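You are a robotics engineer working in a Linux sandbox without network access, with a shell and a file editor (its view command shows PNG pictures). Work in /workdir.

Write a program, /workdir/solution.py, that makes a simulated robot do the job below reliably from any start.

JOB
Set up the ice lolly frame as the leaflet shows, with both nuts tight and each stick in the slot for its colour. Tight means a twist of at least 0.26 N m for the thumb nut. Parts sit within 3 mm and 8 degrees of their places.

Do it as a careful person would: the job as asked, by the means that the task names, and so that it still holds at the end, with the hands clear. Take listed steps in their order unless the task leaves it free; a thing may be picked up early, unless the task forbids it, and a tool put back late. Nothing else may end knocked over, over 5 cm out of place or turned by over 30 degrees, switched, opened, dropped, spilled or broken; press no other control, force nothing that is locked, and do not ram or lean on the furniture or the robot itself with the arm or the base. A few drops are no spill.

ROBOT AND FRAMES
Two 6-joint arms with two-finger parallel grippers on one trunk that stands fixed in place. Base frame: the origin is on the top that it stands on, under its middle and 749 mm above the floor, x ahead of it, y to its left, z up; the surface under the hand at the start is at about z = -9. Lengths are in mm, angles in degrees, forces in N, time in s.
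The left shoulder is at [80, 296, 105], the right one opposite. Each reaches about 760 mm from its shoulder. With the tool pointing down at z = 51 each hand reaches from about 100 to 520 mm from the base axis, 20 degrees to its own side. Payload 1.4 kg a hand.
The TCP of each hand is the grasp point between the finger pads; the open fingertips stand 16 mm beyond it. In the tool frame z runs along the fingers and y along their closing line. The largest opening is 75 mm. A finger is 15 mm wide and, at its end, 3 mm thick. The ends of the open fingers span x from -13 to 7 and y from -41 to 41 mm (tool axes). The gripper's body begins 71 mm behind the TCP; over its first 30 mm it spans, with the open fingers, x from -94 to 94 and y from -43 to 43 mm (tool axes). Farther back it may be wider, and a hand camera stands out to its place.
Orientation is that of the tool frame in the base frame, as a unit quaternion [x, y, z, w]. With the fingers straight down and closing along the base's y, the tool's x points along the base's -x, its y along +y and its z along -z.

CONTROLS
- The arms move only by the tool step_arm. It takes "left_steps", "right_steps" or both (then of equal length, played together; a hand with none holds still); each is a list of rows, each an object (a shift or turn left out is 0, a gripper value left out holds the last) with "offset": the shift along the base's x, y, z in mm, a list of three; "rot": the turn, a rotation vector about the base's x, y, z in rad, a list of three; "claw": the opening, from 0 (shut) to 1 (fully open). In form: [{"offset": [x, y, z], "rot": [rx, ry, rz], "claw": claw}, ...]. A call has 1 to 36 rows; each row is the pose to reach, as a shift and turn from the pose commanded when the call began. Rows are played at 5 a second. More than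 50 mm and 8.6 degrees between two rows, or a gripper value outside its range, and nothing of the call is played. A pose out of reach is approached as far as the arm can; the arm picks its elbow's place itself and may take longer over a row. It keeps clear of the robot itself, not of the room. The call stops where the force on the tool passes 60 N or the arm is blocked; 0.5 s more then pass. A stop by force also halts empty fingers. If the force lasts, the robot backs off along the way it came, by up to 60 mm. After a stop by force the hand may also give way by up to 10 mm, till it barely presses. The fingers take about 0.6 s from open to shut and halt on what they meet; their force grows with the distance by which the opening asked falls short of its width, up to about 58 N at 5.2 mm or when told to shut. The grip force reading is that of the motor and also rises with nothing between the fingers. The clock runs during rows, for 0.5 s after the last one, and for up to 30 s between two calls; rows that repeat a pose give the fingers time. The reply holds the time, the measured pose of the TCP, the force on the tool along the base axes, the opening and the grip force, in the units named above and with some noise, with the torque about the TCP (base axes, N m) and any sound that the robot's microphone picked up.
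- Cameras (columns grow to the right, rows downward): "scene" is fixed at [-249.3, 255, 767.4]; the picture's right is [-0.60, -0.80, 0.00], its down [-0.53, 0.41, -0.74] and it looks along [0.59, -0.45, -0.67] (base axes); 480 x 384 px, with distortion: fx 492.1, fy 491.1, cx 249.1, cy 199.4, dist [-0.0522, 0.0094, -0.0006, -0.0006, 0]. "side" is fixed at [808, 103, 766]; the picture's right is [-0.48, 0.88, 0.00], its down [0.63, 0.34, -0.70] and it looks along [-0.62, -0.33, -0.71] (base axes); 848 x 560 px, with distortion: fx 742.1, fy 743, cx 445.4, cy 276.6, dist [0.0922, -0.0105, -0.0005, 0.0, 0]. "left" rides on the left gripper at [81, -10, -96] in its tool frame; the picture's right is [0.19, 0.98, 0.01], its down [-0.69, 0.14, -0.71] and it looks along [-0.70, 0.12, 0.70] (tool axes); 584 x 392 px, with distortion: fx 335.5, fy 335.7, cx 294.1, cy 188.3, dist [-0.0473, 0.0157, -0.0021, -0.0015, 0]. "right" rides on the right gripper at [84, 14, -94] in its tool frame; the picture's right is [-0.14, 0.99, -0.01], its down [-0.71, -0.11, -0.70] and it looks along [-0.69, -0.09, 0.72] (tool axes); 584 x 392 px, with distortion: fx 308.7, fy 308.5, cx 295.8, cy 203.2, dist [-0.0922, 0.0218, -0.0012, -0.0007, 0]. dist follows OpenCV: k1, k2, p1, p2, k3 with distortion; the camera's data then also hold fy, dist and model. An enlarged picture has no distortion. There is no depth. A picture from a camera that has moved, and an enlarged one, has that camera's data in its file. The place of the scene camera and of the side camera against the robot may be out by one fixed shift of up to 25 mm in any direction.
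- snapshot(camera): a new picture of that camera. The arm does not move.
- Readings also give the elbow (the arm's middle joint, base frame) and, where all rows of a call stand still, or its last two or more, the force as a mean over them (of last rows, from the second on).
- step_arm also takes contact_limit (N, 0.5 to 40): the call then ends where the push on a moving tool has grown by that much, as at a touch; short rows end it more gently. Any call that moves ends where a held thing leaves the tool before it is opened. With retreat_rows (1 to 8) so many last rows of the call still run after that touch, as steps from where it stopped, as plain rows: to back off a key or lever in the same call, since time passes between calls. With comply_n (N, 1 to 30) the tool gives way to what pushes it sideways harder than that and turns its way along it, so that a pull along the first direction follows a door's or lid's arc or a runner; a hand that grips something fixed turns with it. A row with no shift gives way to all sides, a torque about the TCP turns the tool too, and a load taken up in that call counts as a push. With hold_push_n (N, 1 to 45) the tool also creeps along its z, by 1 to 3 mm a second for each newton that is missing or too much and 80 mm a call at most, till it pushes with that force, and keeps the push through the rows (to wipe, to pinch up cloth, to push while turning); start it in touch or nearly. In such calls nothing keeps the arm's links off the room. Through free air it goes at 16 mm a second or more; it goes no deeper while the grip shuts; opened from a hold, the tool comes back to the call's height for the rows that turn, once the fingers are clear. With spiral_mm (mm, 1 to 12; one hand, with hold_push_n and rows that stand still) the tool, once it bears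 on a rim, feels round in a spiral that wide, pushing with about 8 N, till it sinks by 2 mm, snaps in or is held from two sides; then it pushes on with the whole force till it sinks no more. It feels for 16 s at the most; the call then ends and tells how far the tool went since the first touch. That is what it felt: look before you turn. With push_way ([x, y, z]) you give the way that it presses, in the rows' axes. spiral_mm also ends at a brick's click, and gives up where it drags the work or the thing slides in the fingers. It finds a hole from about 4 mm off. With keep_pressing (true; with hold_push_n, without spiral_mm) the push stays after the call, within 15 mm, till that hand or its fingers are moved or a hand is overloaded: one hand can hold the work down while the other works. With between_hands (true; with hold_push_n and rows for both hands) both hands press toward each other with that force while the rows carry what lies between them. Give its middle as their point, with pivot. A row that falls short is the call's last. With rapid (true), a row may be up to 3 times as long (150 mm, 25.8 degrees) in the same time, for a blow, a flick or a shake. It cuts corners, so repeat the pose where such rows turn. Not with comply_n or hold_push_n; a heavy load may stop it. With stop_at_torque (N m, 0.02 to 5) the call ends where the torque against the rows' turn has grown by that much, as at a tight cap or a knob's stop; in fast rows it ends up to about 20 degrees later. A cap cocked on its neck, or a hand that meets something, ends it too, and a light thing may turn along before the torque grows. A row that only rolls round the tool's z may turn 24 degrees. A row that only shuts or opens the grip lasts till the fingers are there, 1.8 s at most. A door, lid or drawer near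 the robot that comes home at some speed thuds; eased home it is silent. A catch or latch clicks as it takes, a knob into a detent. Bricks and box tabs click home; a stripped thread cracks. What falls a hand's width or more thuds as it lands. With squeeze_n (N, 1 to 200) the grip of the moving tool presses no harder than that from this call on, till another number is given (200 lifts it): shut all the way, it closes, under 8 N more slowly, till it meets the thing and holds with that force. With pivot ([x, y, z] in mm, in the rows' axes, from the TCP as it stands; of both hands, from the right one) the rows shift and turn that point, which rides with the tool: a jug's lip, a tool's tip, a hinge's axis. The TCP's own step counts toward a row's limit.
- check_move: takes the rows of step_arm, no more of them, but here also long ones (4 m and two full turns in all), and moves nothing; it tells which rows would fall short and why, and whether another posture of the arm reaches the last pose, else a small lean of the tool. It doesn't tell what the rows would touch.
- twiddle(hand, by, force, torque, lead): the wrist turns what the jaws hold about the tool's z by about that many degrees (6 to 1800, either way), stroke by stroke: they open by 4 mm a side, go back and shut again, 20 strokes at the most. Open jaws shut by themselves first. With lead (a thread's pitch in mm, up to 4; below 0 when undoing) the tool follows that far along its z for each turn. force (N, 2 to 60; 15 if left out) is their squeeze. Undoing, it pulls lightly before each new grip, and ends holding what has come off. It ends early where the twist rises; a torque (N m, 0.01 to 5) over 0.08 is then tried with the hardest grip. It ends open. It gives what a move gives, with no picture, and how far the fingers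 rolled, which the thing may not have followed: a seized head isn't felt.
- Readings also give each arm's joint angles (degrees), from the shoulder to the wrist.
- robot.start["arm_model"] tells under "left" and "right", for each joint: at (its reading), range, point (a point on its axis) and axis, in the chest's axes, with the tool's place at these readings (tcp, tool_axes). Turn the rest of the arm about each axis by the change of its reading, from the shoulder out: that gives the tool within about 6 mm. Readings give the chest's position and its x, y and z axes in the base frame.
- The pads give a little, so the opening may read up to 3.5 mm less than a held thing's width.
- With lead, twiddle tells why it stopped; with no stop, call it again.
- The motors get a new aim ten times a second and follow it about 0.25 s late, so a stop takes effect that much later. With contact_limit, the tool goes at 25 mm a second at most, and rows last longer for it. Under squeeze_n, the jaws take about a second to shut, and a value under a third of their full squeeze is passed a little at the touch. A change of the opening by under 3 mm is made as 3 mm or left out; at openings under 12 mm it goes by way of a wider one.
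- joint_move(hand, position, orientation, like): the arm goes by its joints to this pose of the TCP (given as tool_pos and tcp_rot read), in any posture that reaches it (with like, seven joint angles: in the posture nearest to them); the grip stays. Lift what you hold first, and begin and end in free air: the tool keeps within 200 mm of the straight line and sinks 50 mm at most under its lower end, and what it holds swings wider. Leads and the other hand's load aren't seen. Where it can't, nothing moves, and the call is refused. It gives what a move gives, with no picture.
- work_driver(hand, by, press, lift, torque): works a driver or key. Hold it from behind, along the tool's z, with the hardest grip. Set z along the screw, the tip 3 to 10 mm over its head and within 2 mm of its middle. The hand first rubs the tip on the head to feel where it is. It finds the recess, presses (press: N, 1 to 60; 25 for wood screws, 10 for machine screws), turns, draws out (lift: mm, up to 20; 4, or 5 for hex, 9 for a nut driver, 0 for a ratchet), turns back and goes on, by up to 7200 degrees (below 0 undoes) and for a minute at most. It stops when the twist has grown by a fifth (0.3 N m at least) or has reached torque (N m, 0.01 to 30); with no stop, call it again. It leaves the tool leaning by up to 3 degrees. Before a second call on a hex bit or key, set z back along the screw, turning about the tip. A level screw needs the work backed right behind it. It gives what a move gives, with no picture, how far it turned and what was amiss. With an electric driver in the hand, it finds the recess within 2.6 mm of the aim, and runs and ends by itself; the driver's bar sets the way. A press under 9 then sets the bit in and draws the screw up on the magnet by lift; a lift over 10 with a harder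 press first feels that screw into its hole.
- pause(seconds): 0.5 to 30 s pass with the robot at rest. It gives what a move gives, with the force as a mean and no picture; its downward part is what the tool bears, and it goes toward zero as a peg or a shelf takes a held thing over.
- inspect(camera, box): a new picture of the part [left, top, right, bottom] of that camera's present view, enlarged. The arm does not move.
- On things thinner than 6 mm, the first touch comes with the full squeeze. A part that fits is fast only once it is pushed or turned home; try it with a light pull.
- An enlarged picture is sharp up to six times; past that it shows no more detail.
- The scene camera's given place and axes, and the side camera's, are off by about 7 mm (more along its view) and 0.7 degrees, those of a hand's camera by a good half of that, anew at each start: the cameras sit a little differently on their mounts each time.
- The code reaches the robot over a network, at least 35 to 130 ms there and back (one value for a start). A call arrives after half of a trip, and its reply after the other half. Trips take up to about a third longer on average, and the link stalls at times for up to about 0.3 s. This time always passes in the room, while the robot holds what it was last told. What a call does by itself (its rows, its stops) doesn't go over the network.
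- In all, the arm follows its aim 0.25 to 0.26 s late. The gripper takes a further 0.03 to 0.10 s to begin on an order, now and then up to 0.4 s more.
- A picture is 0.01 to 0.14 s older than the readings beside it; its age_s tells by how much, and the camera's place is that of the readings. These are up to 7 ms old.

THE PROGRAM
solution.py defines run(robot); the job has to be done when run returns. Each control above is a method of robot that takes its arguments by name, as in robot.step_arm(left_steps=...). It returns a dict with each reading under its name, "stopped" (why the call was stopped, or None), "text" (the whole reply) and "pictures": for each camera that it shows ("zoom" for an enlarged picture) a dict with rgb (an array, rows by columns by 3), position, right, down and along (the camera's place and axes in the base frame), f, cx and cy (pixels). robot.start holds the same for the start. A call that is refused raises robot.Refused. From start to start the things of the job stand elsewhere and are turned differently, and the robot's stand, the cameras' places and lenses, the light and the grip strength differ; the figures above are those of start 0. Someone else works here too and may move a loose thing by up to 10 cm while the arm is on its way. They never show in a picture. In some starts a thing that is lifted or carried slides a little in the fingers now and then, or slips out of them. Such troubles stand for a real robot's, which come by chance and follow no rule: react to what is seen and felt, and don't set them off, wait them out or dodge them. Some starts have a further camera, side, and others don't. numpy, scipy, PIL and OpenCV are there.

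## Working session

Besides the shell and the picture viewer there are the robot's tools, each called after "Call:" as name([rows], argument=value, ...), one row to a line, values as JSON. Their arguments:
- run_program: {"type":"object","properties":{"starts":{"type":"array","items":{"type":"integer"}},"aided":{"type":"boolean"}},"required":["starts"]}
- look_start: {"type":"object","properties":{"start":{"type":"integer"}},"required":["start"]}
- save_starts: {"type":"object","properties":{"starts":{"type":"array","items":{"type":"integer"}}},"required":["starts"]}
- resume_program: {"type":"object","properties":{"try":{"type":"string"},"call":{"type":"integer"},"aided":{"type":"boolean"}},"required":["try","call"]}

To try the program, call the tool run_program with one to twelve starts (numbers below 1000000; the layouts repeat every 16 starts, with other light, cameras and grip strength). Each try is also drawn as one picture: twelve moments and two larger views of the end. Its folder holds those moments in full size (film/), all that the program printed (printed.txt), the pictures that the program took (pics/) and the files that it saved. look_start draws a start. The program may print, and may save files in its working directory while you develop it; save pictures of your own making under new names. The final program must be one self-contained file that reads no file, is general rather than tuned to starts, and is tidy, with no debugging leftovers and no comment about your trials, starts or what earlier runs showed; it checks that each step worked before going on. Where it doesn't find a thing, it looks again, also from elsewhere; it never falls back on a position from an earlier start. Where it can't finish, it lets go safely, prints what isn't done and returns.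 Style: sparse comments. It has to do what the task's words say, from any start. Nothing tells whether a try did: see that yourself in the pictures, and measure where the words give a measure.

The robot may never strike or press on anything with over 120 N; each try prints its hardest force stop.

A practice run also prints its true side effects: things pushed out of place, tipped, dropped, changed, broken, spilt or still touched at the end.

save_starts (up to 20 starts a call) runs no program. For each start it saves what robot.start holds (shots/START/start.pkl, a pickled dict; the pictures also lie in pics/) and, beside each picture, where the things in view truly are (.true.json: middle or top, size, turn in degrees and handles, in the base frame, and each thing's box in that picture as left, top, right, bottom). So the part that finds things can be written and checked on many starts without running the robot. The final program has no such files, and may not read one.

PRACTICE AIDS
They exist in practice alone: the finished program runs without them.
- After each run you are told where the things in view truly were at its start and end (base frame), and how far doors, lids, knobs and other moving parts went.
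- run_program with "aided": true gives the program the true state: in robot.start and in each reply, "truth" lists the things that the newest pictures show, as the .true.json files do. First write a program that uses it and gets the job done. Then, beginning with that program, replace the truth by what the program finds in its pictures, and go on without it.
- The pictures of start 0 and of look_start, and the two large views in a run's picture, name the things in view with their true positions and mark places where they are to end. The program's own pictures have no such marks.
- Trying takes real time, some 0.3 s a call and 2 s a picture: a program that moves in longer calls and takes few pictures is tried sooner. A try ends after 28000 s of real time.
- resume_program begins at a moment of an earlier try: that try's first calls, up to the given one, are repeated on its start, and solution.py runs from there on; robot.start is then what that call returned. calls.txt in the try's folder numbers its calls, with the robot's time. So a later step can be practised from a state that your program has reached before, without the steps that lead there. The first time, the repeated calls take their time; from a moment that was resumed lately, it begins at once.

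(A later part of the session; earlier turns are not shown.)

```bash
cd /workdir && cat src/c_vision.py src/d_motion.py
```

```text
# ---------------------------------------------------------------- vision

class View:
    """A picture of a hand camera, with the state of its arm."""

    def __init__(self, picture, arm):
        self.rgb, self.f, self.centre = picture["rgb"], picture["f"], np.array([picture["cx"], picture["cy"]])
        self.size = np.array(self.rgb.shape[1::-1])
        self.arm, self.play, self.hand = arm, arm.play, hand_solids(arm.width)
        self.q = arm.solve(picture_pose(picture) @ inv(arm.mount), arm.q, arm.chain)[0]
        self.pose = arm.true_chain(self.q, self.play)[0] @ arm.eye()

    def project(self, points):
        local = carry(inv(self.pose), points)
        depth = np.maximum(local[..., 2], 1)
        return local[..., :2] / depth[..., None] * self.f + self.centre, depth

    def inside(self, pixels, border=3):
        return ((pixels > border) & (pixels < self.size - 1 - border)).all(-1)

    def rays(self, pixels):
        return np.c_[(pixels - self.centre) / self.f, np.ones(len(pixels))]

    def on_level(self, pixels, z):
        rays = self.rays(pixels) @ self.pose[:3, :3].T
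        return self.pose[:3, 3] + rays * (z - self.pose[2, 3]) / np.minimum(rays[:, 2:], -0.01)

    def at(self, image, pixels):
        x, y = np.moveaxis(np.clip(pixels + 0.5, 0, self.size - 1).astype(int), -1, 0)
        return image[y, x]

    def behind_hand(self, points):
        eye = self.arm.eye()
        local = carry(eye @ inv(self.pose), points)
        return np.any([solid.hides(eye[:3, 3], local, 1.2 if self.arm.calibrated else 4) for solid in self.hand], 0)

    @cached_property
    def clear(self):
        """Where the picture shows the room and not the hand."""
        grid = np.stack(np.meshgrid(*(np.arange(2, n, 5) for n in self.size)), -1)
        hidden = self.behind_hand(carry(self.pose, 400 * self.rays(grid.reshape(-1, 2))))
        return cv2.resize(np.uint8(hidden.reshape(grid.shape[:2])), tuple(self.size.tolist())) == 0

    @cached_property
    def smooth(self):
        return cv2.GaussianBlur(self.rgb.astype(np.float32), (0, 0), 0.9)

    @cached_property
    def paint(self):
        """For each colour, how clearly each pixel has it."""
        hue, saturation, value = cv2.split(cv2.cvtColor(self.smooth / 255, cv2.COLOR_RGB2HSV))
        strong = np.clip((saturation - 0.35) / 0.2, 0, 1) * (value > 0.1)
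        width = {"red": 18, "yellow": 14, "green": 45, "blue": 30}
        return {name: strong * np.clip((width[name] - abs((hue - h + 180) % 360 - 180)) / 6, 0, 1) for name, h in HUES.items()}

    @cached_property
    def edge_distance(self):
        """Distance to the nearest edge, for each of twelve directions."""
        gx, gy = (cv2.Sobel(self.smooth, cv2.CV_32F, i, 1 - i) for i in (1, 0))
        best = (gx ** 2 + gy ** 2).argmax(2)[..., None]
        gx, gy = (np.take_along_axis(g, best, 2)[..., 0] * 8 for g in (gx, gy))
        noise = max(float(np.percentile(np.hypot(gx, gy), 35)), 20)
        edges = cv2.Canny(gx.astype(np.int16), gy.astype(np.int16), 2.2 * noise, 4 * noise, L2gradient=True) > 0
        along = np.degrees(np.arctan2(gy, gx)) + 90
        return np.array([cv2.distanceTransform(np.uint8(~(edges & (abs((along - a + 90) % 180 - 90) < 19))), cv2.DIST_L2, 3)
                         for a in range(0, 180, 15)])

    def trace(self, edges, moves=np.eye(4)):
        """Pixels, directions and pixels per mm of edge samples."""
        pixels, depth = self.project(carry(moves, edges[:, :3]))
        along = self.project(carry(moves, edges[:, :3] + 0.1 * edges[:, 3:6]))[0] - pixels
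        return pixels, along / (norm(along, axis=-1, keepdims=True) + 1e-9), self.f / depth

    def agreement(self, edges, reach, moves=np.eye(4)):
        pixels, along, zoom = self.trace(edges, moves)
        x, y = np.moveaxis(np.clip(pixels + 0.5, 0, self.size - 1).astype(int), -1, 0)
        distance = self.edge_distance[np.round(heading(along) / 15).astype(int) % 12, y, x]
        return np.where(self.inside(pixels), 1 - np.minimum(distance / np.hypot(reach, (0.45 + edges[:, 6]) * zoom), 1) ** 2, 0.25)

    def match(self, edges, reach):
        """Finds the picture's edge across each sample: the samples found, their pixels, normals and spreads."""
        pixels, along, zoom = self.trace(edges)
        normals, slack = along[:, ::-1] * (-1, 1), edges[:, 6] * zoom
        steps = np.arange(-12, 12.1, 0.5)
        grid = pixels[:, None] + steps[:, None] * normals[:, None]
        image = self.rgb.astype(np.float32)
        profile = sum(cv2.remap(image, np.float32(grid + shift * along[:, None]), None, cv2.INTER_LINEAR,
                                borderMode=cv2.BORDER_REPLICATE) for shift in (-1.2, 0, 1.2)) / 3
        slope = norm(gaussian_filter1d(profile, 1.5, axis=1, order=1), axis=2)
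        before, peak, after = slope[:, :-2], slope[:, 1:-1], slope[:, 2:]
        near = steps[1:-1] / np.hypot(reach, 1.5 * slack)[:, None]
        merit = np.sqrt(peak) * np.exp(-near ** 2) * ((peak > before) & (peak >= after) & (peak > 1.3) & (abs(near) < 1.3))
        found = np.flatnonzero(merit.max(1) > 0)
        best = merit.argmax(1)[found]
        a, b, c = before[found, best], peak[found, best], after[found, best]
        offset = steps[best + 1] + 0.25 * (a - c) / (a - 2 * b + c)
        return found, pixels[found] + offset[:, None] * normals[found], normals[found], np.hypot(0.25, slack[found])

    def residuals(self, points, pixels, normals, spread, reach=0):
        """Robustly weighted misses of matched points, and their slopes against a shift of each point."""
        now, depth = self.project(points)
        miss = ((now - pixels) * normals).sum(1)
        slope = np.c_[self.f * normals, -((now - self.centre) * normals).sum(1)] / depth[:, None] @ self.pose[:3, :3].T
        weight = 0.4 / spread / np.sqrt(1 + miss ** 2 / (spread ** 2 + (reach / 3) ** 2))
        return miss * weight, slope * weight[:, None]


def about(origin, points, slope):
    """Slopes against a shift and a turn about the origin."""
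    return np.c_[slope, np.radians(np.cross(points - origin, slope))]


class World:
    """What stands on the table, and how it is told from pictures."""

    def __init__(self):
        self.things, self.scale = [], 1.0
        self.random = np.random.default_rng(1)

    def all(self, kind):
        return [thing for thing in self.things if thing.kind == kind]

    def size(self, thing):
        return 1.0 if thing.kind == "leaflet" else self.scale

    def placing(self, thing):
        return thing.pose @ np.diag([self.size(thing)] * 3 + [1])

    def corners(self, thing):
        return carry(self.placing(thing), np.vstack([solid.corners for solid in thing.solids]))

    def hidden(self, eye, points, things, grow):
        hidden = np.zeros(len(points), bool)
        for thing in things:
            local = carry(inv(self.placing(thing)), np.vstack([eye, points]))
            for solid in thing.solids:
                hidden |= solid.hides(local[0], local[1:], grow)
        return hidden

    def outline(self, view, thing):
        """The edge samples that the view should show of a thing and of what rests on it."""
        return np.vstack([self.own_outline(view, t, self.things) for t in [thing] + [t for t in self.things if t.base is thing]])

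    def own_outline(self, view, thing, others):
        eye, placing = view.pose[:3, 3], self.placing(thing)
        edges = np.vstack([solid.edges(carry(inv(placing), [eye])[0]) for solid in thing.solids] + thing.marks)
        edges = np.c_[carry(placing, edges[:, :3]), edges[:, 3:6] @ thing.pose[:3, :3].T, edges[:, 6]]
        edges = edges[view.inside(view.project(edges[:, :3])[0])]
        if len(edges):
            edges = edges[~(view.behind_hand(edges[:, :3]) | self.hidden(eye, edges[:, :3], [thing], -0.1))]
            edges = edges[~self.hidden(eye, edges[:, :3], [other for other in others if other is not thing], 0.8)]
        return edges

    def quality(self, views, thing):
        """The share of a thing's outline that the views bear out; None if they hardly show its place."""
        marks = np.concatenate([view.agreement(self.outline(view, thing), 2) for view in views])
        return marks.mean() if len(marks) >= 20 else None

    def search(self, clouds, pivot, root):
        """The motion, about the pivot and within the spread given by root, that best lays samples on edges."""
        clouds = [(view, self.random.permutation(edges)[:max(50, 170 // len(clouds))]) for view, edges in clouds]

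        def moves(z):
            return pivot @ twist(z @ root.T) @ inv(pivot)

        def score(z, reach):
            move = moves(z)
            marks = np.concatenate([view.agreement(edges, reach, move) for view, edges in clouds], -1)
            return marks.mean(-1) - 0.003 * (z ** 2).sum(-1)

        drift = 1000 * np.concatenate([view.trace(edges, moves(np.eye(6) / 1000))[0] - view.trace(edges)[0]
                                       for view, edges in clouds], 1)
        ways, gains, _ = np.linalg.svd(drift.reshape(6, -1) / np.sqrt(drift.shape[1]), full_matrices=False)
        reach = 3.0
        while (count := np.maximum(1, 6 * gains / reach).prod()) > 3000:
            reach *= 1.2
        z = np.vstack([np.zeros(6), 1.3 * self.random.normal(size=(int(100 + 2 * count), 6)) * (gains > reach / 6) @ ways.T])
        marks = score(z, 1.5 * reach)
        marks[0] = 1
        keep = int(np.clip(count / 20, 6, 60))
        while reach > 0.7:
            z = z[np.argsort(-marks)[:keep]]
            steps = self.random.normal(size=(len(z), 36, 6)) * np.minimum(0.4, 0.45 * reach / (gains + 1e-6)) @ ways.T
            steps[:, 0] = 0
            marks = score(z[:, None] + steps, max(2, 1.2 * reach))
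            z, marks = z + steps[np.arange(len(z)), marks.argmax(1)], marks.max(1)
            reach, keep = 0.72 * reach, max(4, int(0.7 * keep))
        return moves(z[marks.argmax()])

    def fit(self, views, thing, spread, pivot=None, search=True):
        """Moves a thing to where the views show it, within the spread of shifts and turns about the pivot."""
        pivot, prior, spread = thing.pose if pivot is None else pivot, thing.pose, np.array(spread, float)
        clouds = [(view, edges) for view in views if len(edges := self.outline(view, thing)) >= 8]
        if not clouds:
            return 0
        if search:
            thing.pose = self.search(clouds, pivot, np.diag(spread)) @ prior
        axes = np.kron(np.eye(2), pivot[:3, :3])
        for reach in (3.5, 2.5, 1.5):
            matches = []
            for view, _ in clouds:
                if len(edges := self.outline(view, thing)):
                    found, *seen = view.match(edges, reach)
                    matches.append((view, carry(inv(thing.pose), edges[found, :3]), seen))
            for _ in range(4):
                x = untwist(inv(pivot) @ thing.pose @ inv(prior) @ pivot)
                curve, pull = np.diag(spread ** -2), x / spread ** 2
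                for view, local, seen in matches:
                    points = carry(thing.pose, local)
                    miss, slope = view.residuals(points, *seen, reach)
                    slope = about((pivot @ twist(x))[:3, 3], points, slope) @ axes
                    curve, pull = curve + slope.T @ slope, pull + slope.T @ miss
                thing.pose = pivot @ twist(x - np.linalg.solve(curve, pull)) @ inv(pivot) @ prior
        thing.sd = np.sqrt(np.diag(inv(curve)))  #D
        return self.quality(views, thing) or 0

    def scan(self, view, kind, places, attitudes):
        """Poses within 30 mm of the places, in any of the attitudes, where the view's edges suggest a part; best first."""
        steps = np.arange(-30, 30, 3)
        moves, found = frame([(x, y, 0) for x in steps for y in steps]), []
        for place in places:
            best = (0, None)
            for pose in frame(place) @ attitudes:
                edges = self.own_outline(view, Thing(kind, pose), [])
                if len(edges) >= 25:
                    marks = view.agreement(self.random.permutation(edges)[:60], 4, moves).mean(1)
                    best = max(best, (marks.max(), moves[marks.argmax()] @ pose), key=first)
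            found.append(best)
        return [pose for mark, pose in sorted(found, key=first, reverse=True) if mark > 0.45]

    def spots(self, views, kind, colour, grid):
        """Places on the grid where the views show the dark or coloured patch of a small part, best first."""
        total, count = np.zeros(grid.shape[:2]), np.zeros(grid.shape[:2])
        if kind == "stick":
            inner, outer = np.array([(0, 0, z) for z in range(46, 104, 5)]), np.array([(0, 0, z) for z in (24, 112, 118)])
        else:
            z, r_in, r_out = (77, 9, 16.5) if kind == "mould" else (13, 9, 24)
            inner, outer = ring(0, z, r_in)[::3, :3], ring(0, z, r_out)[::4, :3]
        for view in views:
            pixels, depth = view.project(grid[:, :, None] + self.scale * np.vstack([inner, outer]))
            seen = (view.inside(pixels) & view.at(view.clear, pixels) & (depth < 1.9 * view.f)).all(-1)
            values = view.at(view.paint[colour] if colour else view.smooth.max(2), pixels)
            within, around = values[..., :len(inner)], values[..., len(inner):]
            if colour:
                mark = within.mean(-1) - 0.5 * around.mean(-1)
            else:
                mark = 1 - np.percentile(within, 80, axis=-1) / (np.percentile(around, 25, axis=-1) + 1)
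            total, count = total + seen * np.maximum(mark, 0), count + seen
        marks = total / (count + 0.7)
        peaks = (marks == maximum_filter(marks, 9)) & (marks > (0.25 if colour else 0.12))
        return grid[peaks][np.argsort(-marks[peaks])]


class Calibration:
    """Fits the errors of one arm, the kit's scale and the places of the things to that arm's pictures."""

    def __init__(self, world, arm, anchored):
        self.world, self.arm, self.anchored = world, arm, anchored
        self.views, self.matches, self.jitter = [], [], np.zeros((0, 6))
        self.covariance = np.diag(SPREAD ** 2)
        self.anchors = {thing: thing.pose for thing in world.things}

    def cameras(self, views, jitter):
        """Camera poses, and their shifts and turns (own axes) against the arm's errors and the joints' jitter."""
        q, play = np.array([view.q for view in views]) + jitter, np.array([view.play for view in views])

        def poses(change):
            errors = self.arm.errors + change[6:]
            return self.arm.true_chain(q + change[:6], play, errors)[0] @ self.arm.eye(errors)

        now = poses(np.zeros(6 + SPREAD.size))
        slopes = 1000 * np.stack([untwist(inv(now) @ poses(change)) for change in np.eye(6 + SPREAD.size) / 1000], -1)
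        return now, slopes[..., 6:], slopes[..., :6]

    def landmarks(self):
        return [thing for thing in self.world.things if thing.kind != "holder" and not thing.base]

    def measure(self, view, reach):
        matches = []
        for thing in self.landmarks():
            edges = self.world.outline(view, thing)
            if len(edges) >= 12 and view.agreement(edges, reach + 1).mean() > 0.4:
                found, *seen = view.match(edges, reach)
                matches.append((thing, carry(inv(self.world.placing(thing)), edges[found, :3]), seen))
        return matches

    def add(self, view):
        """Takes a picture in if the known things are found in it."""
        edges = np.vstack([self.world.outline(view, thing) for thing in self.landmarks()])
        if len(edges) < 60:
            return False
        slope, expected = self.cameras([view], 0)[1][0], view.pose
        loose = 3 if len(self.views) < 3 else 0.7
        root = np.linalg.cholesky(slope @ self.covariance @ slope.T + np.diag([loose] * 3 + [loose / 5] * 3) ** 2)
        move = self.world.search([(view, edges)], view.pose, root)
        view.pose = inv(move) @ view.pose
        edges = np.vstack([self.world.outline(view, thing) for thing in self.landmarks()])
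        note("calib view", len(self.views), len(edges), view.agreement(edges, 3).mean(), untwist(inv(expected) @ view.pose))  #D
        if len(edges) < 60 or view.agreement(edges, 3).mean() < 0.55:
            view.pose = expected
            return False
        self.views.append(view)
        self.jitter = np.vstack([self.jitter, np.zeros(6)])
        self.matches.append(self.measure(view, 3))
        self.adjust((300, 30, 3))
        self.matches[-1] = self.measure(view, 2)
        self.adjust((2, 1))
        return True

    def polish(self):
        self.matches = [self.measure(view, 1.8) for view in self.views]
        self.adjust((1, 0, 0))

    def adjust(self, reaches):
        world, things, n = self.world, self.landmarks(), SPREAD.size
        first_view = n + 1 + 3 * len(things)
        spread = np.r_[SPREAD, 1e-5 if self.anchored else 0.05, np.full(3 * len(things), 0.7 if self.anchored else 20),
                       np.full(self.jitter.size, 0.05)]
        for reach in reaches:
            poses, by_error, by_jitter = self.cameras(self.views, self.jitter)
            strayed = [np.r_[(t.pose - self.anchors[t])[:2, 3], untwist(t.pose @ inv(self.anchors[t]))[5]]
                       if self.anchored else np.zeros(3) for t in things]
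            curve = np.diag(spread ** -2)
            pull = curve @ np.r_[self.arm.errors, 0 if self.anchored else world.scale - 1, np.ravel(strayed), self.jitter.ravel()]
            for i, (view, matches) in enumerate(zip(self.views, self.matches)):
                view.pose = poses[i]
                for thing, local, seen in matches:
                    points, origin = carry(world.placing(thing), local), thing.pose[:3, 3]
                    miss, slope = view.residuals(points, *seen, reach)
                    camera = -about(view.pose[:3, 3], points, slope) @ np.kron(np.eye(2), view.pose[:3, :3])
                    growth = (slope * (points - origin)).sum(1) / world.scale * (thing.kind != "leaflet")
                    rows = np.c_[camera @ by_error[i], growth, about(origin, points, slope)[:, (0, 1, 5)], camera @ by_jitter[i]]
                    at = np.r_[:n + 1, n + 1 + 3 * things.index(thing) + np.arange(3), first_view + 6 * i + np.arange(6)]
                    curve[np.ix_(at, at)] += rows.T @ rows
                    pull[at] += rows.T @ miss
            covariance = inv(curve)
            step = -covariance @ pull
            self.covariance = covariance[:n, :n]
            self.arm.errors = self.arm.errors + step[:n]
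            world.scale += step[n]
            self.jitter = self.jitter + step[first_view:].reshape(-1, 6)
            for thing, (x, y, yaw) in zip(things, step[n + 1:first_view].reshape(-1, 3)):
                origin = thing.pose[:3, 3]
                thing.pose = frame(origin + (x, y, 0), (0, 0, yaw)) @ frame(-origin) @ thing.pose
        for view, pose in zip(self.views, self.cameras(self.views, self.jitter)[0]):
            view.pose = pose


# ---------------------------------------------------------------- free motion

TRUNK = [Round(0, 80, 60), Solid([(x + dx, dy, z) for x, z in ((-10, 80), (-110, 500)) for dx in (-35, 35) for dy in (-30, 30)])]
ARM_FOOT = [block(38, 102, 0, 20), Round(20, 150, 48)]
PARKED = np.array([-50.0, -30, 95, 80, 90, 0])


class Mover:
    """Moves the arms clear of the things, the robot and each other."""

    def __init__(self, world, arms):
        self.world, self.arms = world, arms
        self.postures = world.random.uniform((-115, -45, 35, 25, 35, -112), (115, 55, 150, 85, 145, 112), (9000, 6))
        self.visited, self.blanks = {arm: [arm.q] for arm in arms}, {}

    def balls(self, arm, width):
        balls = hand_balls(width, arm.mount[:3, 3])
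        if thing := arm.held:
            points = np.vstack([part for solid in thing.solids for part in (solid.corners[::2], solid.fixed[::3, :3])])
            balls = np.vstack([balls, np.c_[carry(thing.seat, points * self.world.scale), np.zeros(len(points))]])
        return balls

    def clearance(self, arm, q, balls, ignore=()):
        """For each posture, the least distance from the balls to anything but the table."""
        tools, _, joints = arm.true_chain(q)
        points, radii = carry(tools, balls[:, :3]), np.tile(balls[:, 3], (len(q), 1))
        gaps = np.full(radii.shape, 30.0)
        bodies = [(self.world.placing(t), t.solids) for t in self.world.things if t is not arm.held and t not in ignore]
        bodies += [(np.eye(4), TRUNK)] + [(frame((*a.points[0, :2], 0)), ARM_FOOT) for a in self.arms]
        for placing, solids in bodies:
            corners = carry(placing, np.vstack([solid.corners for solid in solids]))
            near = np.maximum(corners.min(0) - points, points - corners.max(0)).max(-1) < radii + 30
            local = carry(inv(placing), points[near])
            gaps[near] = np.minimum(gaps[near], np.min([solid.distance(local) for solid in solids], 0) - radii[near])
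        gaps = gaps.min(1)
        other = next(a for a in self.arms if a is not arm)
        tool, _, bends = other.true_chain(other.q)
        limbs = [(joints[:, 1:2], joints[:, 2:3], 38), (bends[1], bends[2], 60), (bends[2], bends[3], 70),
                 (bends[3], tool[:3, 3], 110)]
        for a, b, radius in limbs:
            part = np.clip(((points - a) * (b - a)).sum(-1, keepdims=True) / ((b - a) ** 2).sum(-1, keepdims=True), 0, 1)
            gaps = np.minimum(gaps, (norm(points - a - part * (b - a), axis=-1) - radius - radii).min(1))
        return gaps

    def headroom(self, arm, q, balls):
        """Height of the lowest ball, and the distance kept from the row of leaning leaflets."""
        points = carry(arm.true_chain(q)[0], balls[:, :3])
        leaflets = self.world.all("leaflet")
        local = carry(inv(leaflets[0].pose if leaflets else frame((320, 0, 0), (0, 0, -90))), points)
        beside = np.clip(abs(local[..., 0]) - 300, 0, 80) * bool(leaflets)
        ahead = 0.5 * local[..., 2] - 0.87 * (local[..., 1] + beside)
        return (points[..., 2] - balls[:, 3]).min(-1), (ahead - balls[:, 3]).min(-1)

    def lookouts(self, arm):
        """Postures that are well above everything."""
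        height, ahead = self.headroom(arm, self.postures, self.balls(arm, arm.width)[::-3])
        return self.postures[(height > (150 if arm.calibrated else 170)) & (ahead > 20)]

    def route(self, arm, goal, width):
        balls = self.balls(arm, max(arm.width, width or 0))
        ends = np.array([arm.aim, goal])
        wanted = np.minimum((14, 120, 10), np.min([self.clearance(arm, ends, balls), *self.headroom(arm, ends, balls)], 1) - 2)

        def free(a, b):
            path = arm.sweep(a, b, 10, 3)
            return (np.min([self.clearance(arm, path, balls), *self.headroom(arm, path, balls)], 1) > wanted).all()

        if free(*ends):
            return [goal]
        for spread in (8, 16, 30):
            shifts = self.world.random.normal(size=(40, 6)) * spread * (0.3, 1, 1, 1, 1, 0.6) + spread * np.array([0, -1, 0, -1, 0, 0])
            for shift in shifts[np.argsort(norm(shifts, axis=1))]:
                for stops in (ends.mean(0)[None] + shift, ends + shift):
                    stops = [ends[0], *np.clip(stops, arm.limits[0] + 2, arm.limits[1] - 2), goal]
                    if all(free(a, b) for a, b in zip(stops, stops[1:])):
                        return stops[1:]
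        raise Trouble(f"no free way for the {arm.side} arm")

    def travel(self, arm, goal, width=None):
        stops = [arm.aim, *self.route(arm, goal, width)]
        pace = (22, 5.5) if arm.held else (32, 7.5)
        path = np.vstack([arm.aim] + [arm.sweep(a, b, *pace) for a, b in zip(stops, stops[1:])])
        eased = np.vstack([0.7 * path[0] + 0.3 * path[1], path[1:-1], 0.3 * path[-2] + 0.7 * goal, goal])
        arm.run(eased, width)
        if abs(arm.q - goal).max() > 4:
            note("short", arm.q, goal, arm.reply["text"][:200])  #D
            arm.aim = arm.q.copy()
            raise Trouble(f"the {arm.side} arm fell short")

    def draw_back(self, arm):
        """Lifts the hand and draws it toward its own shoulder."""
        folded = np.array([arm.q[0], -20, 95, 72, 90, arm.q[5]])
        arm.run(arm.sweep(arm.aim, folded, 20), 0)
        self.blanks[arm] = arm.look()

    def park(self, arm):
        if abs(arm.aim - PARKED).max() > 1:
            self.travel(arm, PARKED)

    def make_way(self, arm):
        self.park(next(a for a in self.arms if a is not arm))

    def vantage(self, arm, points, weights=1.0, novelty=0.3):
        """Goes where the camera shows most of the points, from a new side if it can, and looks."""
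        postures, blank = self.lookouts(arm), self.blanks[arm]
        cameras = arm.true_chain(postures)[0] @ arm.eye()
        local = carry(inv(cameras), points)
        pixels, distance = blank.project(carry(blank.pose, local))[0], norm(local, axis=-1)
        seen = blank.inside(pixels, 12) & blank.at(blank.clear, pixels)
        steep = (cameras[:, None, 2, 3] - points[:, 2]) / distance
        worth = seen * np.minimum(1, 380 / distance) ** 2 * np.minimum(1, steep / 0.65) ** 2
        weights = np.broadcast_to(weights, len(points))
        apart = norm((postures[:, None] - self.visited[arm]) / (40, 30, 30, 20, 25, 60), axis=-1)
        marks = worth @ weights / max((worth @ weights).max(), 1e-6) + novelty * np.minimum(apart.min(1) / 3, 1)
        marks -= abs(postures - arm.q).max(1) / 1500 + (apart.min(1) < 0.3)
        best = postures[np.argsort(-marks)[:60]]
        best = best[self.clearance(arm, best, self.balls(arm, arm.width)) > 25]
        if not len(best):
            raise Trouble(f"the {arm.side} arm has nowhere to look from")
        self.visited[arm].append(best[0])
        self.travel(arm, best[0], None if arm.held else 0)
        return arm.look()
```

```bash
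cd /workdir && cat src/e_survey.py
```

```text
# ---------------------------------------------------------------- finding the parts

KIT = [("mould", None, 6), ("nut", None, 2)] + [("stick", colour, 2) for colour in COLOURS]


def on_table(shift, yaw, height=0.01):
    return (*np.broadcast_to(shift, 2), height, 0.01, 0.01, yaw)


def level(thing):
    """Stands a thing squarely on the table if it nearly is; tells whether it is."""
    if flat := lean(thing.pose) < (3 if thing.kind in ("mould", "nut") else 1.5) and abs(thing.pose[2, 3]) < 2:
        thing.pose = frame(thing.pose[:3, 3] * (1, 1, 0), (0, 0, heading(thing.pose[:3, 0])))
    return flat


def table_grid(centre, radius, step):
    steps = np.arange(-radius, radius + 1, step)
    return np.stack(np.meshgrid(centre[0] + steps, centre[1] + steps, 0), -1)[:, :, 0]


class Survey:
    def __init__(self, world, mover):
        self.world, self.mover = world, mover

    def blue_bar(self, view):
        """Pose and length of the longest blue bar on the table."""
        mask = np.uint8((view.paint["blue"] > 0.5) & view.clear)
        bars = [(0, None)]
        for contour in cv2.findContours(mask, cv2.RETR_EXTERNAL, cv2.CHAIN_APPROX_NONE)[0]:
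            (x, y), (a, b), angle = cv2.minAreaRect(np.float32(view.on_level(contour[:, 0], 8)[:, :2]))
            if 35 < min(a, b) < 85 and 110 < max(a, b) < 430 and norm(view.pose[:2, 3] - (x, y)) < 420 and len(contour) > 150:
                bars.append((max(a, b), frame((x, y, 0), (0, 0, (angle + 90 * (a < b)) % 180 - 180))))
        return max(bars, key=lambda bar: bar[0])

    def find_rack(self):
        """Scans the table for the rack and starts the calibration of the arm that saw it."""
        for spot in [(x, y) for x in (220, 350) for y in (-190, 190, -20, 20, -430, 430)]:
            arm = min(self.mover.arms, key=lambda a: norm(a.points[0, :2] - spot))
            self.mover.make_way(arm)
            points = table_grid(spot, 160, 40).reshape(-1, 3) * (0.5, 1, 1) + (spot[0] / 2, 0, 0)
            for _ in range(3):
                view = self.mover.vantage(arm, points, novelty=0.1)
                length, pose = self.blue_bar(view)
                note("blue bar", length)  #D
                if pose is None:
                    break
                points = carry(pose, oblong(0, 0, 210, 45, step=30)[:, :3])
                ends = view.project(carry(pose, [(end * (length / 2 + 10), 0, 8) for end in (-1, 1)]))[0]
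                shown = view.inside(ends) & view.at(view.clear, ends)
                if length > 200 and shown.any():
                    self.world.things = [Thing("rack", pose @ frame((shown @ (-1, 1) * (length / 2 - 156), 0, 0)))]
                    calibration = Calibration(self.world, arm, anchored=False)
                    if calibration.add(view) and calibration.add(self.mover.vantage(arm, points)):
                        return calibration
                    self.world.things, self.world.scale, arm.errors = [], 1.0, 0 * SPREAD
        raise Trouble("the rack was not found")

    def study(self, calibration, points, count, novelty=0.5):
        for _ in range(2 * count + 2):
            count -= calibration.add(self.mover.vantage(calibration.arm, points, novelty=novelty))
            if count == 0:
                return
        raise Trouble(f"the {calibration.arm.side} arm could not be calibrated")

    def find_large(self, calibration, kind, guess):
        world, pitch = self.world, 100.6 if kind == "leaflet" else 42 * self.world.scale
        for spread in (30, 30, 60, 60, 100, 100):
            thing, fits = Thing(kind, guess), []
            views = sorted(calibration.views, key=lambda view: -len(world.outline(view, thing)))[:5]
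            world.fit(views[:3], thing, on_table(spread, 4 + spread / 10))
            # The patterns repeat, so the neighbouring matches are tried too.
            for thing.pose in thing.pose @ frame(np.outer((0, -1, 1), (pitch, 0, 0))):
                fits.append((world.fit(views, thing, on_table((8, 3), 1)), thing.pose))
            quality, thing.pose = max(fits, key=first)
            note("large", kind, np.array([f[0] for f in fits]), untwist(thing.pose))  #D
            if quality > (0.55 if kind == "stand" else 0.66):
                world.things.append(thing)
                calibration.polish()
                return thing
            self.study(calibration, carry(guess, oblong(0, 20, 150 + spread, 30 + spread, step=30)[:, :3]), 1)
        raise Trouble(f"the {kind} was not found")

    def find_round(self, views, kind, grid):
        """Upright moulds or nuts that are not known yet, best first."""
        world, found = self.world, []
        for spot in world.spots(views, kind, None, grid)[:24]:
            taken = [t for t in world.things + [t for _, t in found] if t.kind in ("mould", "nut")]
            if all(norm(t.pose[:2, 3] - spot[:2]) > 22 for t in taken):
                thing = Thing(kind, frame(spot))
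                best = sorted(views, key=lambda v: -len(world.outline(v, thing)) / norm(v.pose[:3, 3] - spot))[:3]
                quality = world.fit(best, thing, on_table(3, 0.01))
                note("round", kind, quality, thing.pose[:2, 3]) if quality > 0.45 else 0  #D
                if quality > 0.55:
                    found.append((quality, thing))
        return [thing for _, thing in sorted(found, key=lambda pair: -pair[0])]

    def find_sticks(self, views, grid):
        """The six sticks in a row, with their holder."""
        world = self.world
        spots = [(colour, spot) for colour in COLOURS for spot in world.spots(views, "stick", colour, grid)[:6]]
        for (_, a), (_, b) in product(spots, spots):
            if abs(norm(b - a) / world.scale - 170) > 15:
                continue
            row = [min(spots, key=lambda s: norm(s[1] - place)) for place in np.linspace(a, b, 6)]
            places = np.array([spot for _, spot in row])
            if abs(places - np.linspace(a, b, 6)).max() < 9 and sorted(colour for colour, _ in row) == sorted(COLOURS * 2):
                holder = Thing("holder", frame(places.mean(0), (0, 0, heading(b - a))))
                sticks = [Thing("stick", frame(spot + (0, 0, 6 * world.scale), (0, 0, heading(b - a) + 90)), colour)
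                          for colour, spot in row]
                world.things += [holder, *sticks]
                for stick in sticks:
                    best = sorted(views, key=lambda v: -len(world.outline(v, stick)) / norm((v.pose - stick.pose)[:3, 3]))[:4]
                    quality = world.fit(best, stick, (2.5, 2.5, 0.01, 1, 1, 4))
                    note("stick", stick, quality, untwist(stick.pose))  #D
                return

    def find_small(self, calibration):
        world, stand = self.world, self.world.all("stand")[0]
        grid = table_grid(stand.pose[:3, 3] - (70, 0, 0), 480, 4)
        cells = grid[::10, ::10].reshape(-1, 3)
        along, across, _ = carry(inv(stand.pose), cells).T
        weights = (np.exp(-((abs(along) - 270) / 130) ** 2) + 0.03) * (across < 160) * (cells[:, 0] > 0)
        cells, weights = cells[weights > 0] + (0, 0, 30), weights[weights > 0]
        for look in range(20):
            view = self.mover.vantage(calibration.arm, cells, weights, novelty=0.25)
            calibration.add(view)
            pixels, depth = view.project(cells)
            weights = weights * np.where(view.inside(pixels, 15) & view.at(view.clear, pixels) & (depth < 520), 0.4, 1)
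            if look < 5 or look % 2 == 0:
                continue
            if not world.all("stick"):
                self.find_sticks(calibration.views, grid)
            for kind, _, count in KIT[:2]:
                if missing := count - len(world.all(kind)):
                    world.things += self.find_round(calibration.views, kind, grid)[:missing]
            calibration.polish()
            if len(world.all("mould") + world.all("nut") + world.all("stick")) == 14:
                return
        raise Trouble("not all moulds, nuts and sticks were found")

    def explore(self):
        world = self.world
        calibration = self.find_rack()
        rack = world.things[0]
        self.study(calibration, carry(rack.pose, oblong(0, 0, 190, 45, step=30)[:, :3]), 2, 0.25)
        self.study(calibration, carry(rack.pose, table_grid((0, 100), 150, 30).reshape(-1, 3)), 3)
        leaflet = self.find_large(calibration, "leaflet", rack.pose @ frame((0, 265, 0)))
        stand = self.find_large(calibration, "stand", leaflet.pose @ frame((0, -150, 0)))
        self.find_large(calibration, "cover", leaflet.pose @ frame((0, -55, 0)))
        self.study(calibration, world.corners(stand)[::4], 4, 0.8)
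        calibration.arm.calibrated = True
        self.find_small(calibration)
        return calibration.arm

    def calibrate(self, arm):
        """Calibrates the second arm against the things whose places are known."""
        calibration = Calibration(self.world, arm, anchored=True)
        points = np.vstack([self.world.corners(thing)[::8] for thing in calibration.landmarks() if thing.kind != "leaflet"])
        self.study(calibration, self.world.corners(self.world.all("stand")[0])[::4], 3, 0.2)
        self.study(calibration, points, 8, 1.2)
        calibration.polish()
        arm.calibrated = True

    def close_views(self, arm, thing, count):
        views = []
        for _ in range(count):
            corners = self.world.corners(thing)
            self.mover.vantage(arm, corners[::3], novelty=0.5)
            views.append(arm.look(np.vstack([corners - 10, corners + 10])))
        return views

    def measure_stand(self, arm):
        stand, views = self.world.all("stand")[0], []
        level(stand)
        before = stand.pose  #D
        for x in (-POST_X, POST_X) * 2:
            end = carry(self.world.placing(stand), list(product((0.6 * x, 1.1 * x), (-34, 34), (0, 60, POST_TOP))))
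            self.mover.vantage(arm, end)
            views.append(arm.look(end))
        quality = self.world.fit(views, stand, on_table(3, 1.5))
        note("   measured", quality, untwist(inv(before) @ stand.pose), stand.sd)  #D
        if quality < 0.55:
            self.find_again(arm, stand)

    def find_again(self, arm, thing):
        """Looks for a part that was moved or dropped: nearby and as it stood, then farther and lying any way."""
        world, last, views = self.world, thing.pose, []
        centre = world.corners(thing).mean(0)
        rests = [frame(rest[:3, 3] * (world.scale - 1)) @ rest for rest, _ in RESTS[thing.kind]]
        anyhow = np.vstack([spin(np.array(turns)) @ rest for rest, (_, turns) in zip(rests, RESTS[thing.kind])])
        as_before = spin(heading(last[:3, 0]))[None] @ rests[0]
        for radius, attitudes in ((120, as_before), (120, anyhow), (240, anyhow), (420, anyhow)):
            thing.pose = up(-1000)
            places = table_grid(centre, radius, 60).reshape(-1, 3)
            places, weights = places[norm(places - centre * (1, 1, 0), axis=1) < radius + 20], 1.0
            guesses = []
            for _ in range(2 + radius // 200):
                view = self.mover.vantage(arm, places, weights)
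                pixels, depth = view.project(places)
                seen = view.inside(pixels, -20) & view.at(view.clear, pixels) & (depth < 600)
                views, weights = views + [view], weights * np.where(seen, 0.3, 1)
                guesses += world.scan(view, thing.kind, places[seen | (len(attitudes) == 1)], attitudes)[:5]
            found = []
            for thing.pose in guesses:
                quality = world.fit(views[-4:], thing, (4, 4, 3, 2, 2, 4), frame(world.corners(thing).mean(0)))
                if quality > 0.45 and self.is_new(thing):
                    found.append((quality, thing.pose))
            note("again", thing, radius, len(guesses), [round(float(f[0]), 2) for f in found])  #D
            for _, thing.pose in sorted(found, key=first, reverse=True)[:2]:
                quality = world.fit(self.close_views(arm, thing, 2), thing, (3, 3, 3, 3, 3, 4), frame(world.corners(thing).mean(0)))
                note("   close", quality, untwist(thing.pose))  #D
                truth(thing)  #D
                if quality > SEEN and self.is_new(thing):
                    level(thing)
                    return
        thing.pose = last
        raise Trouble(f"the {thing} was not found again")

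    def is_new(self, thing):
        middle = self.world.corners(thing).mean(0)
        return all(t is thing or norm(self.world.corners(t).mean(0) - middle) > 14 for t in self.world.all(thing.kind))

    def read_leaflet(self, arm):
        """The sticks' colours from left to right, out of the leaflet's view from above."""
        plan = self.world.all("leaflet")[0].pose @ PLAN_VIEW
        around = carry(plan, oblong(0, 0, 55, 25, step=20)[:, :3])
        patches = carry(plan, [[(x + dx, dy, 0) for dx in (-3, -1, 1, 3) for dy in (-2, -1, 0, 1, 2)] for x in PLAN_SCALE * PLACES])
        for _ in range(5):
            self.mover.vantage(arm, around)
            view = arm.look(around)
            votes = np.array([view.at(view.paint[colour], view.project(patches)[0]).mean(1) for colour in COLOURS])
            order = [COLOURS[i] for i in votes.argmax(0)]
            note("leaflet", order, votes.max(0))  #D
            if sorted(order) == sorted(COLOURS * 2) and (votes.max(0) > np.maximum(0.15, 0.75 * votes.sum(0))).all():
                return order
        raise Trouble("the leaflet could not be read")
```

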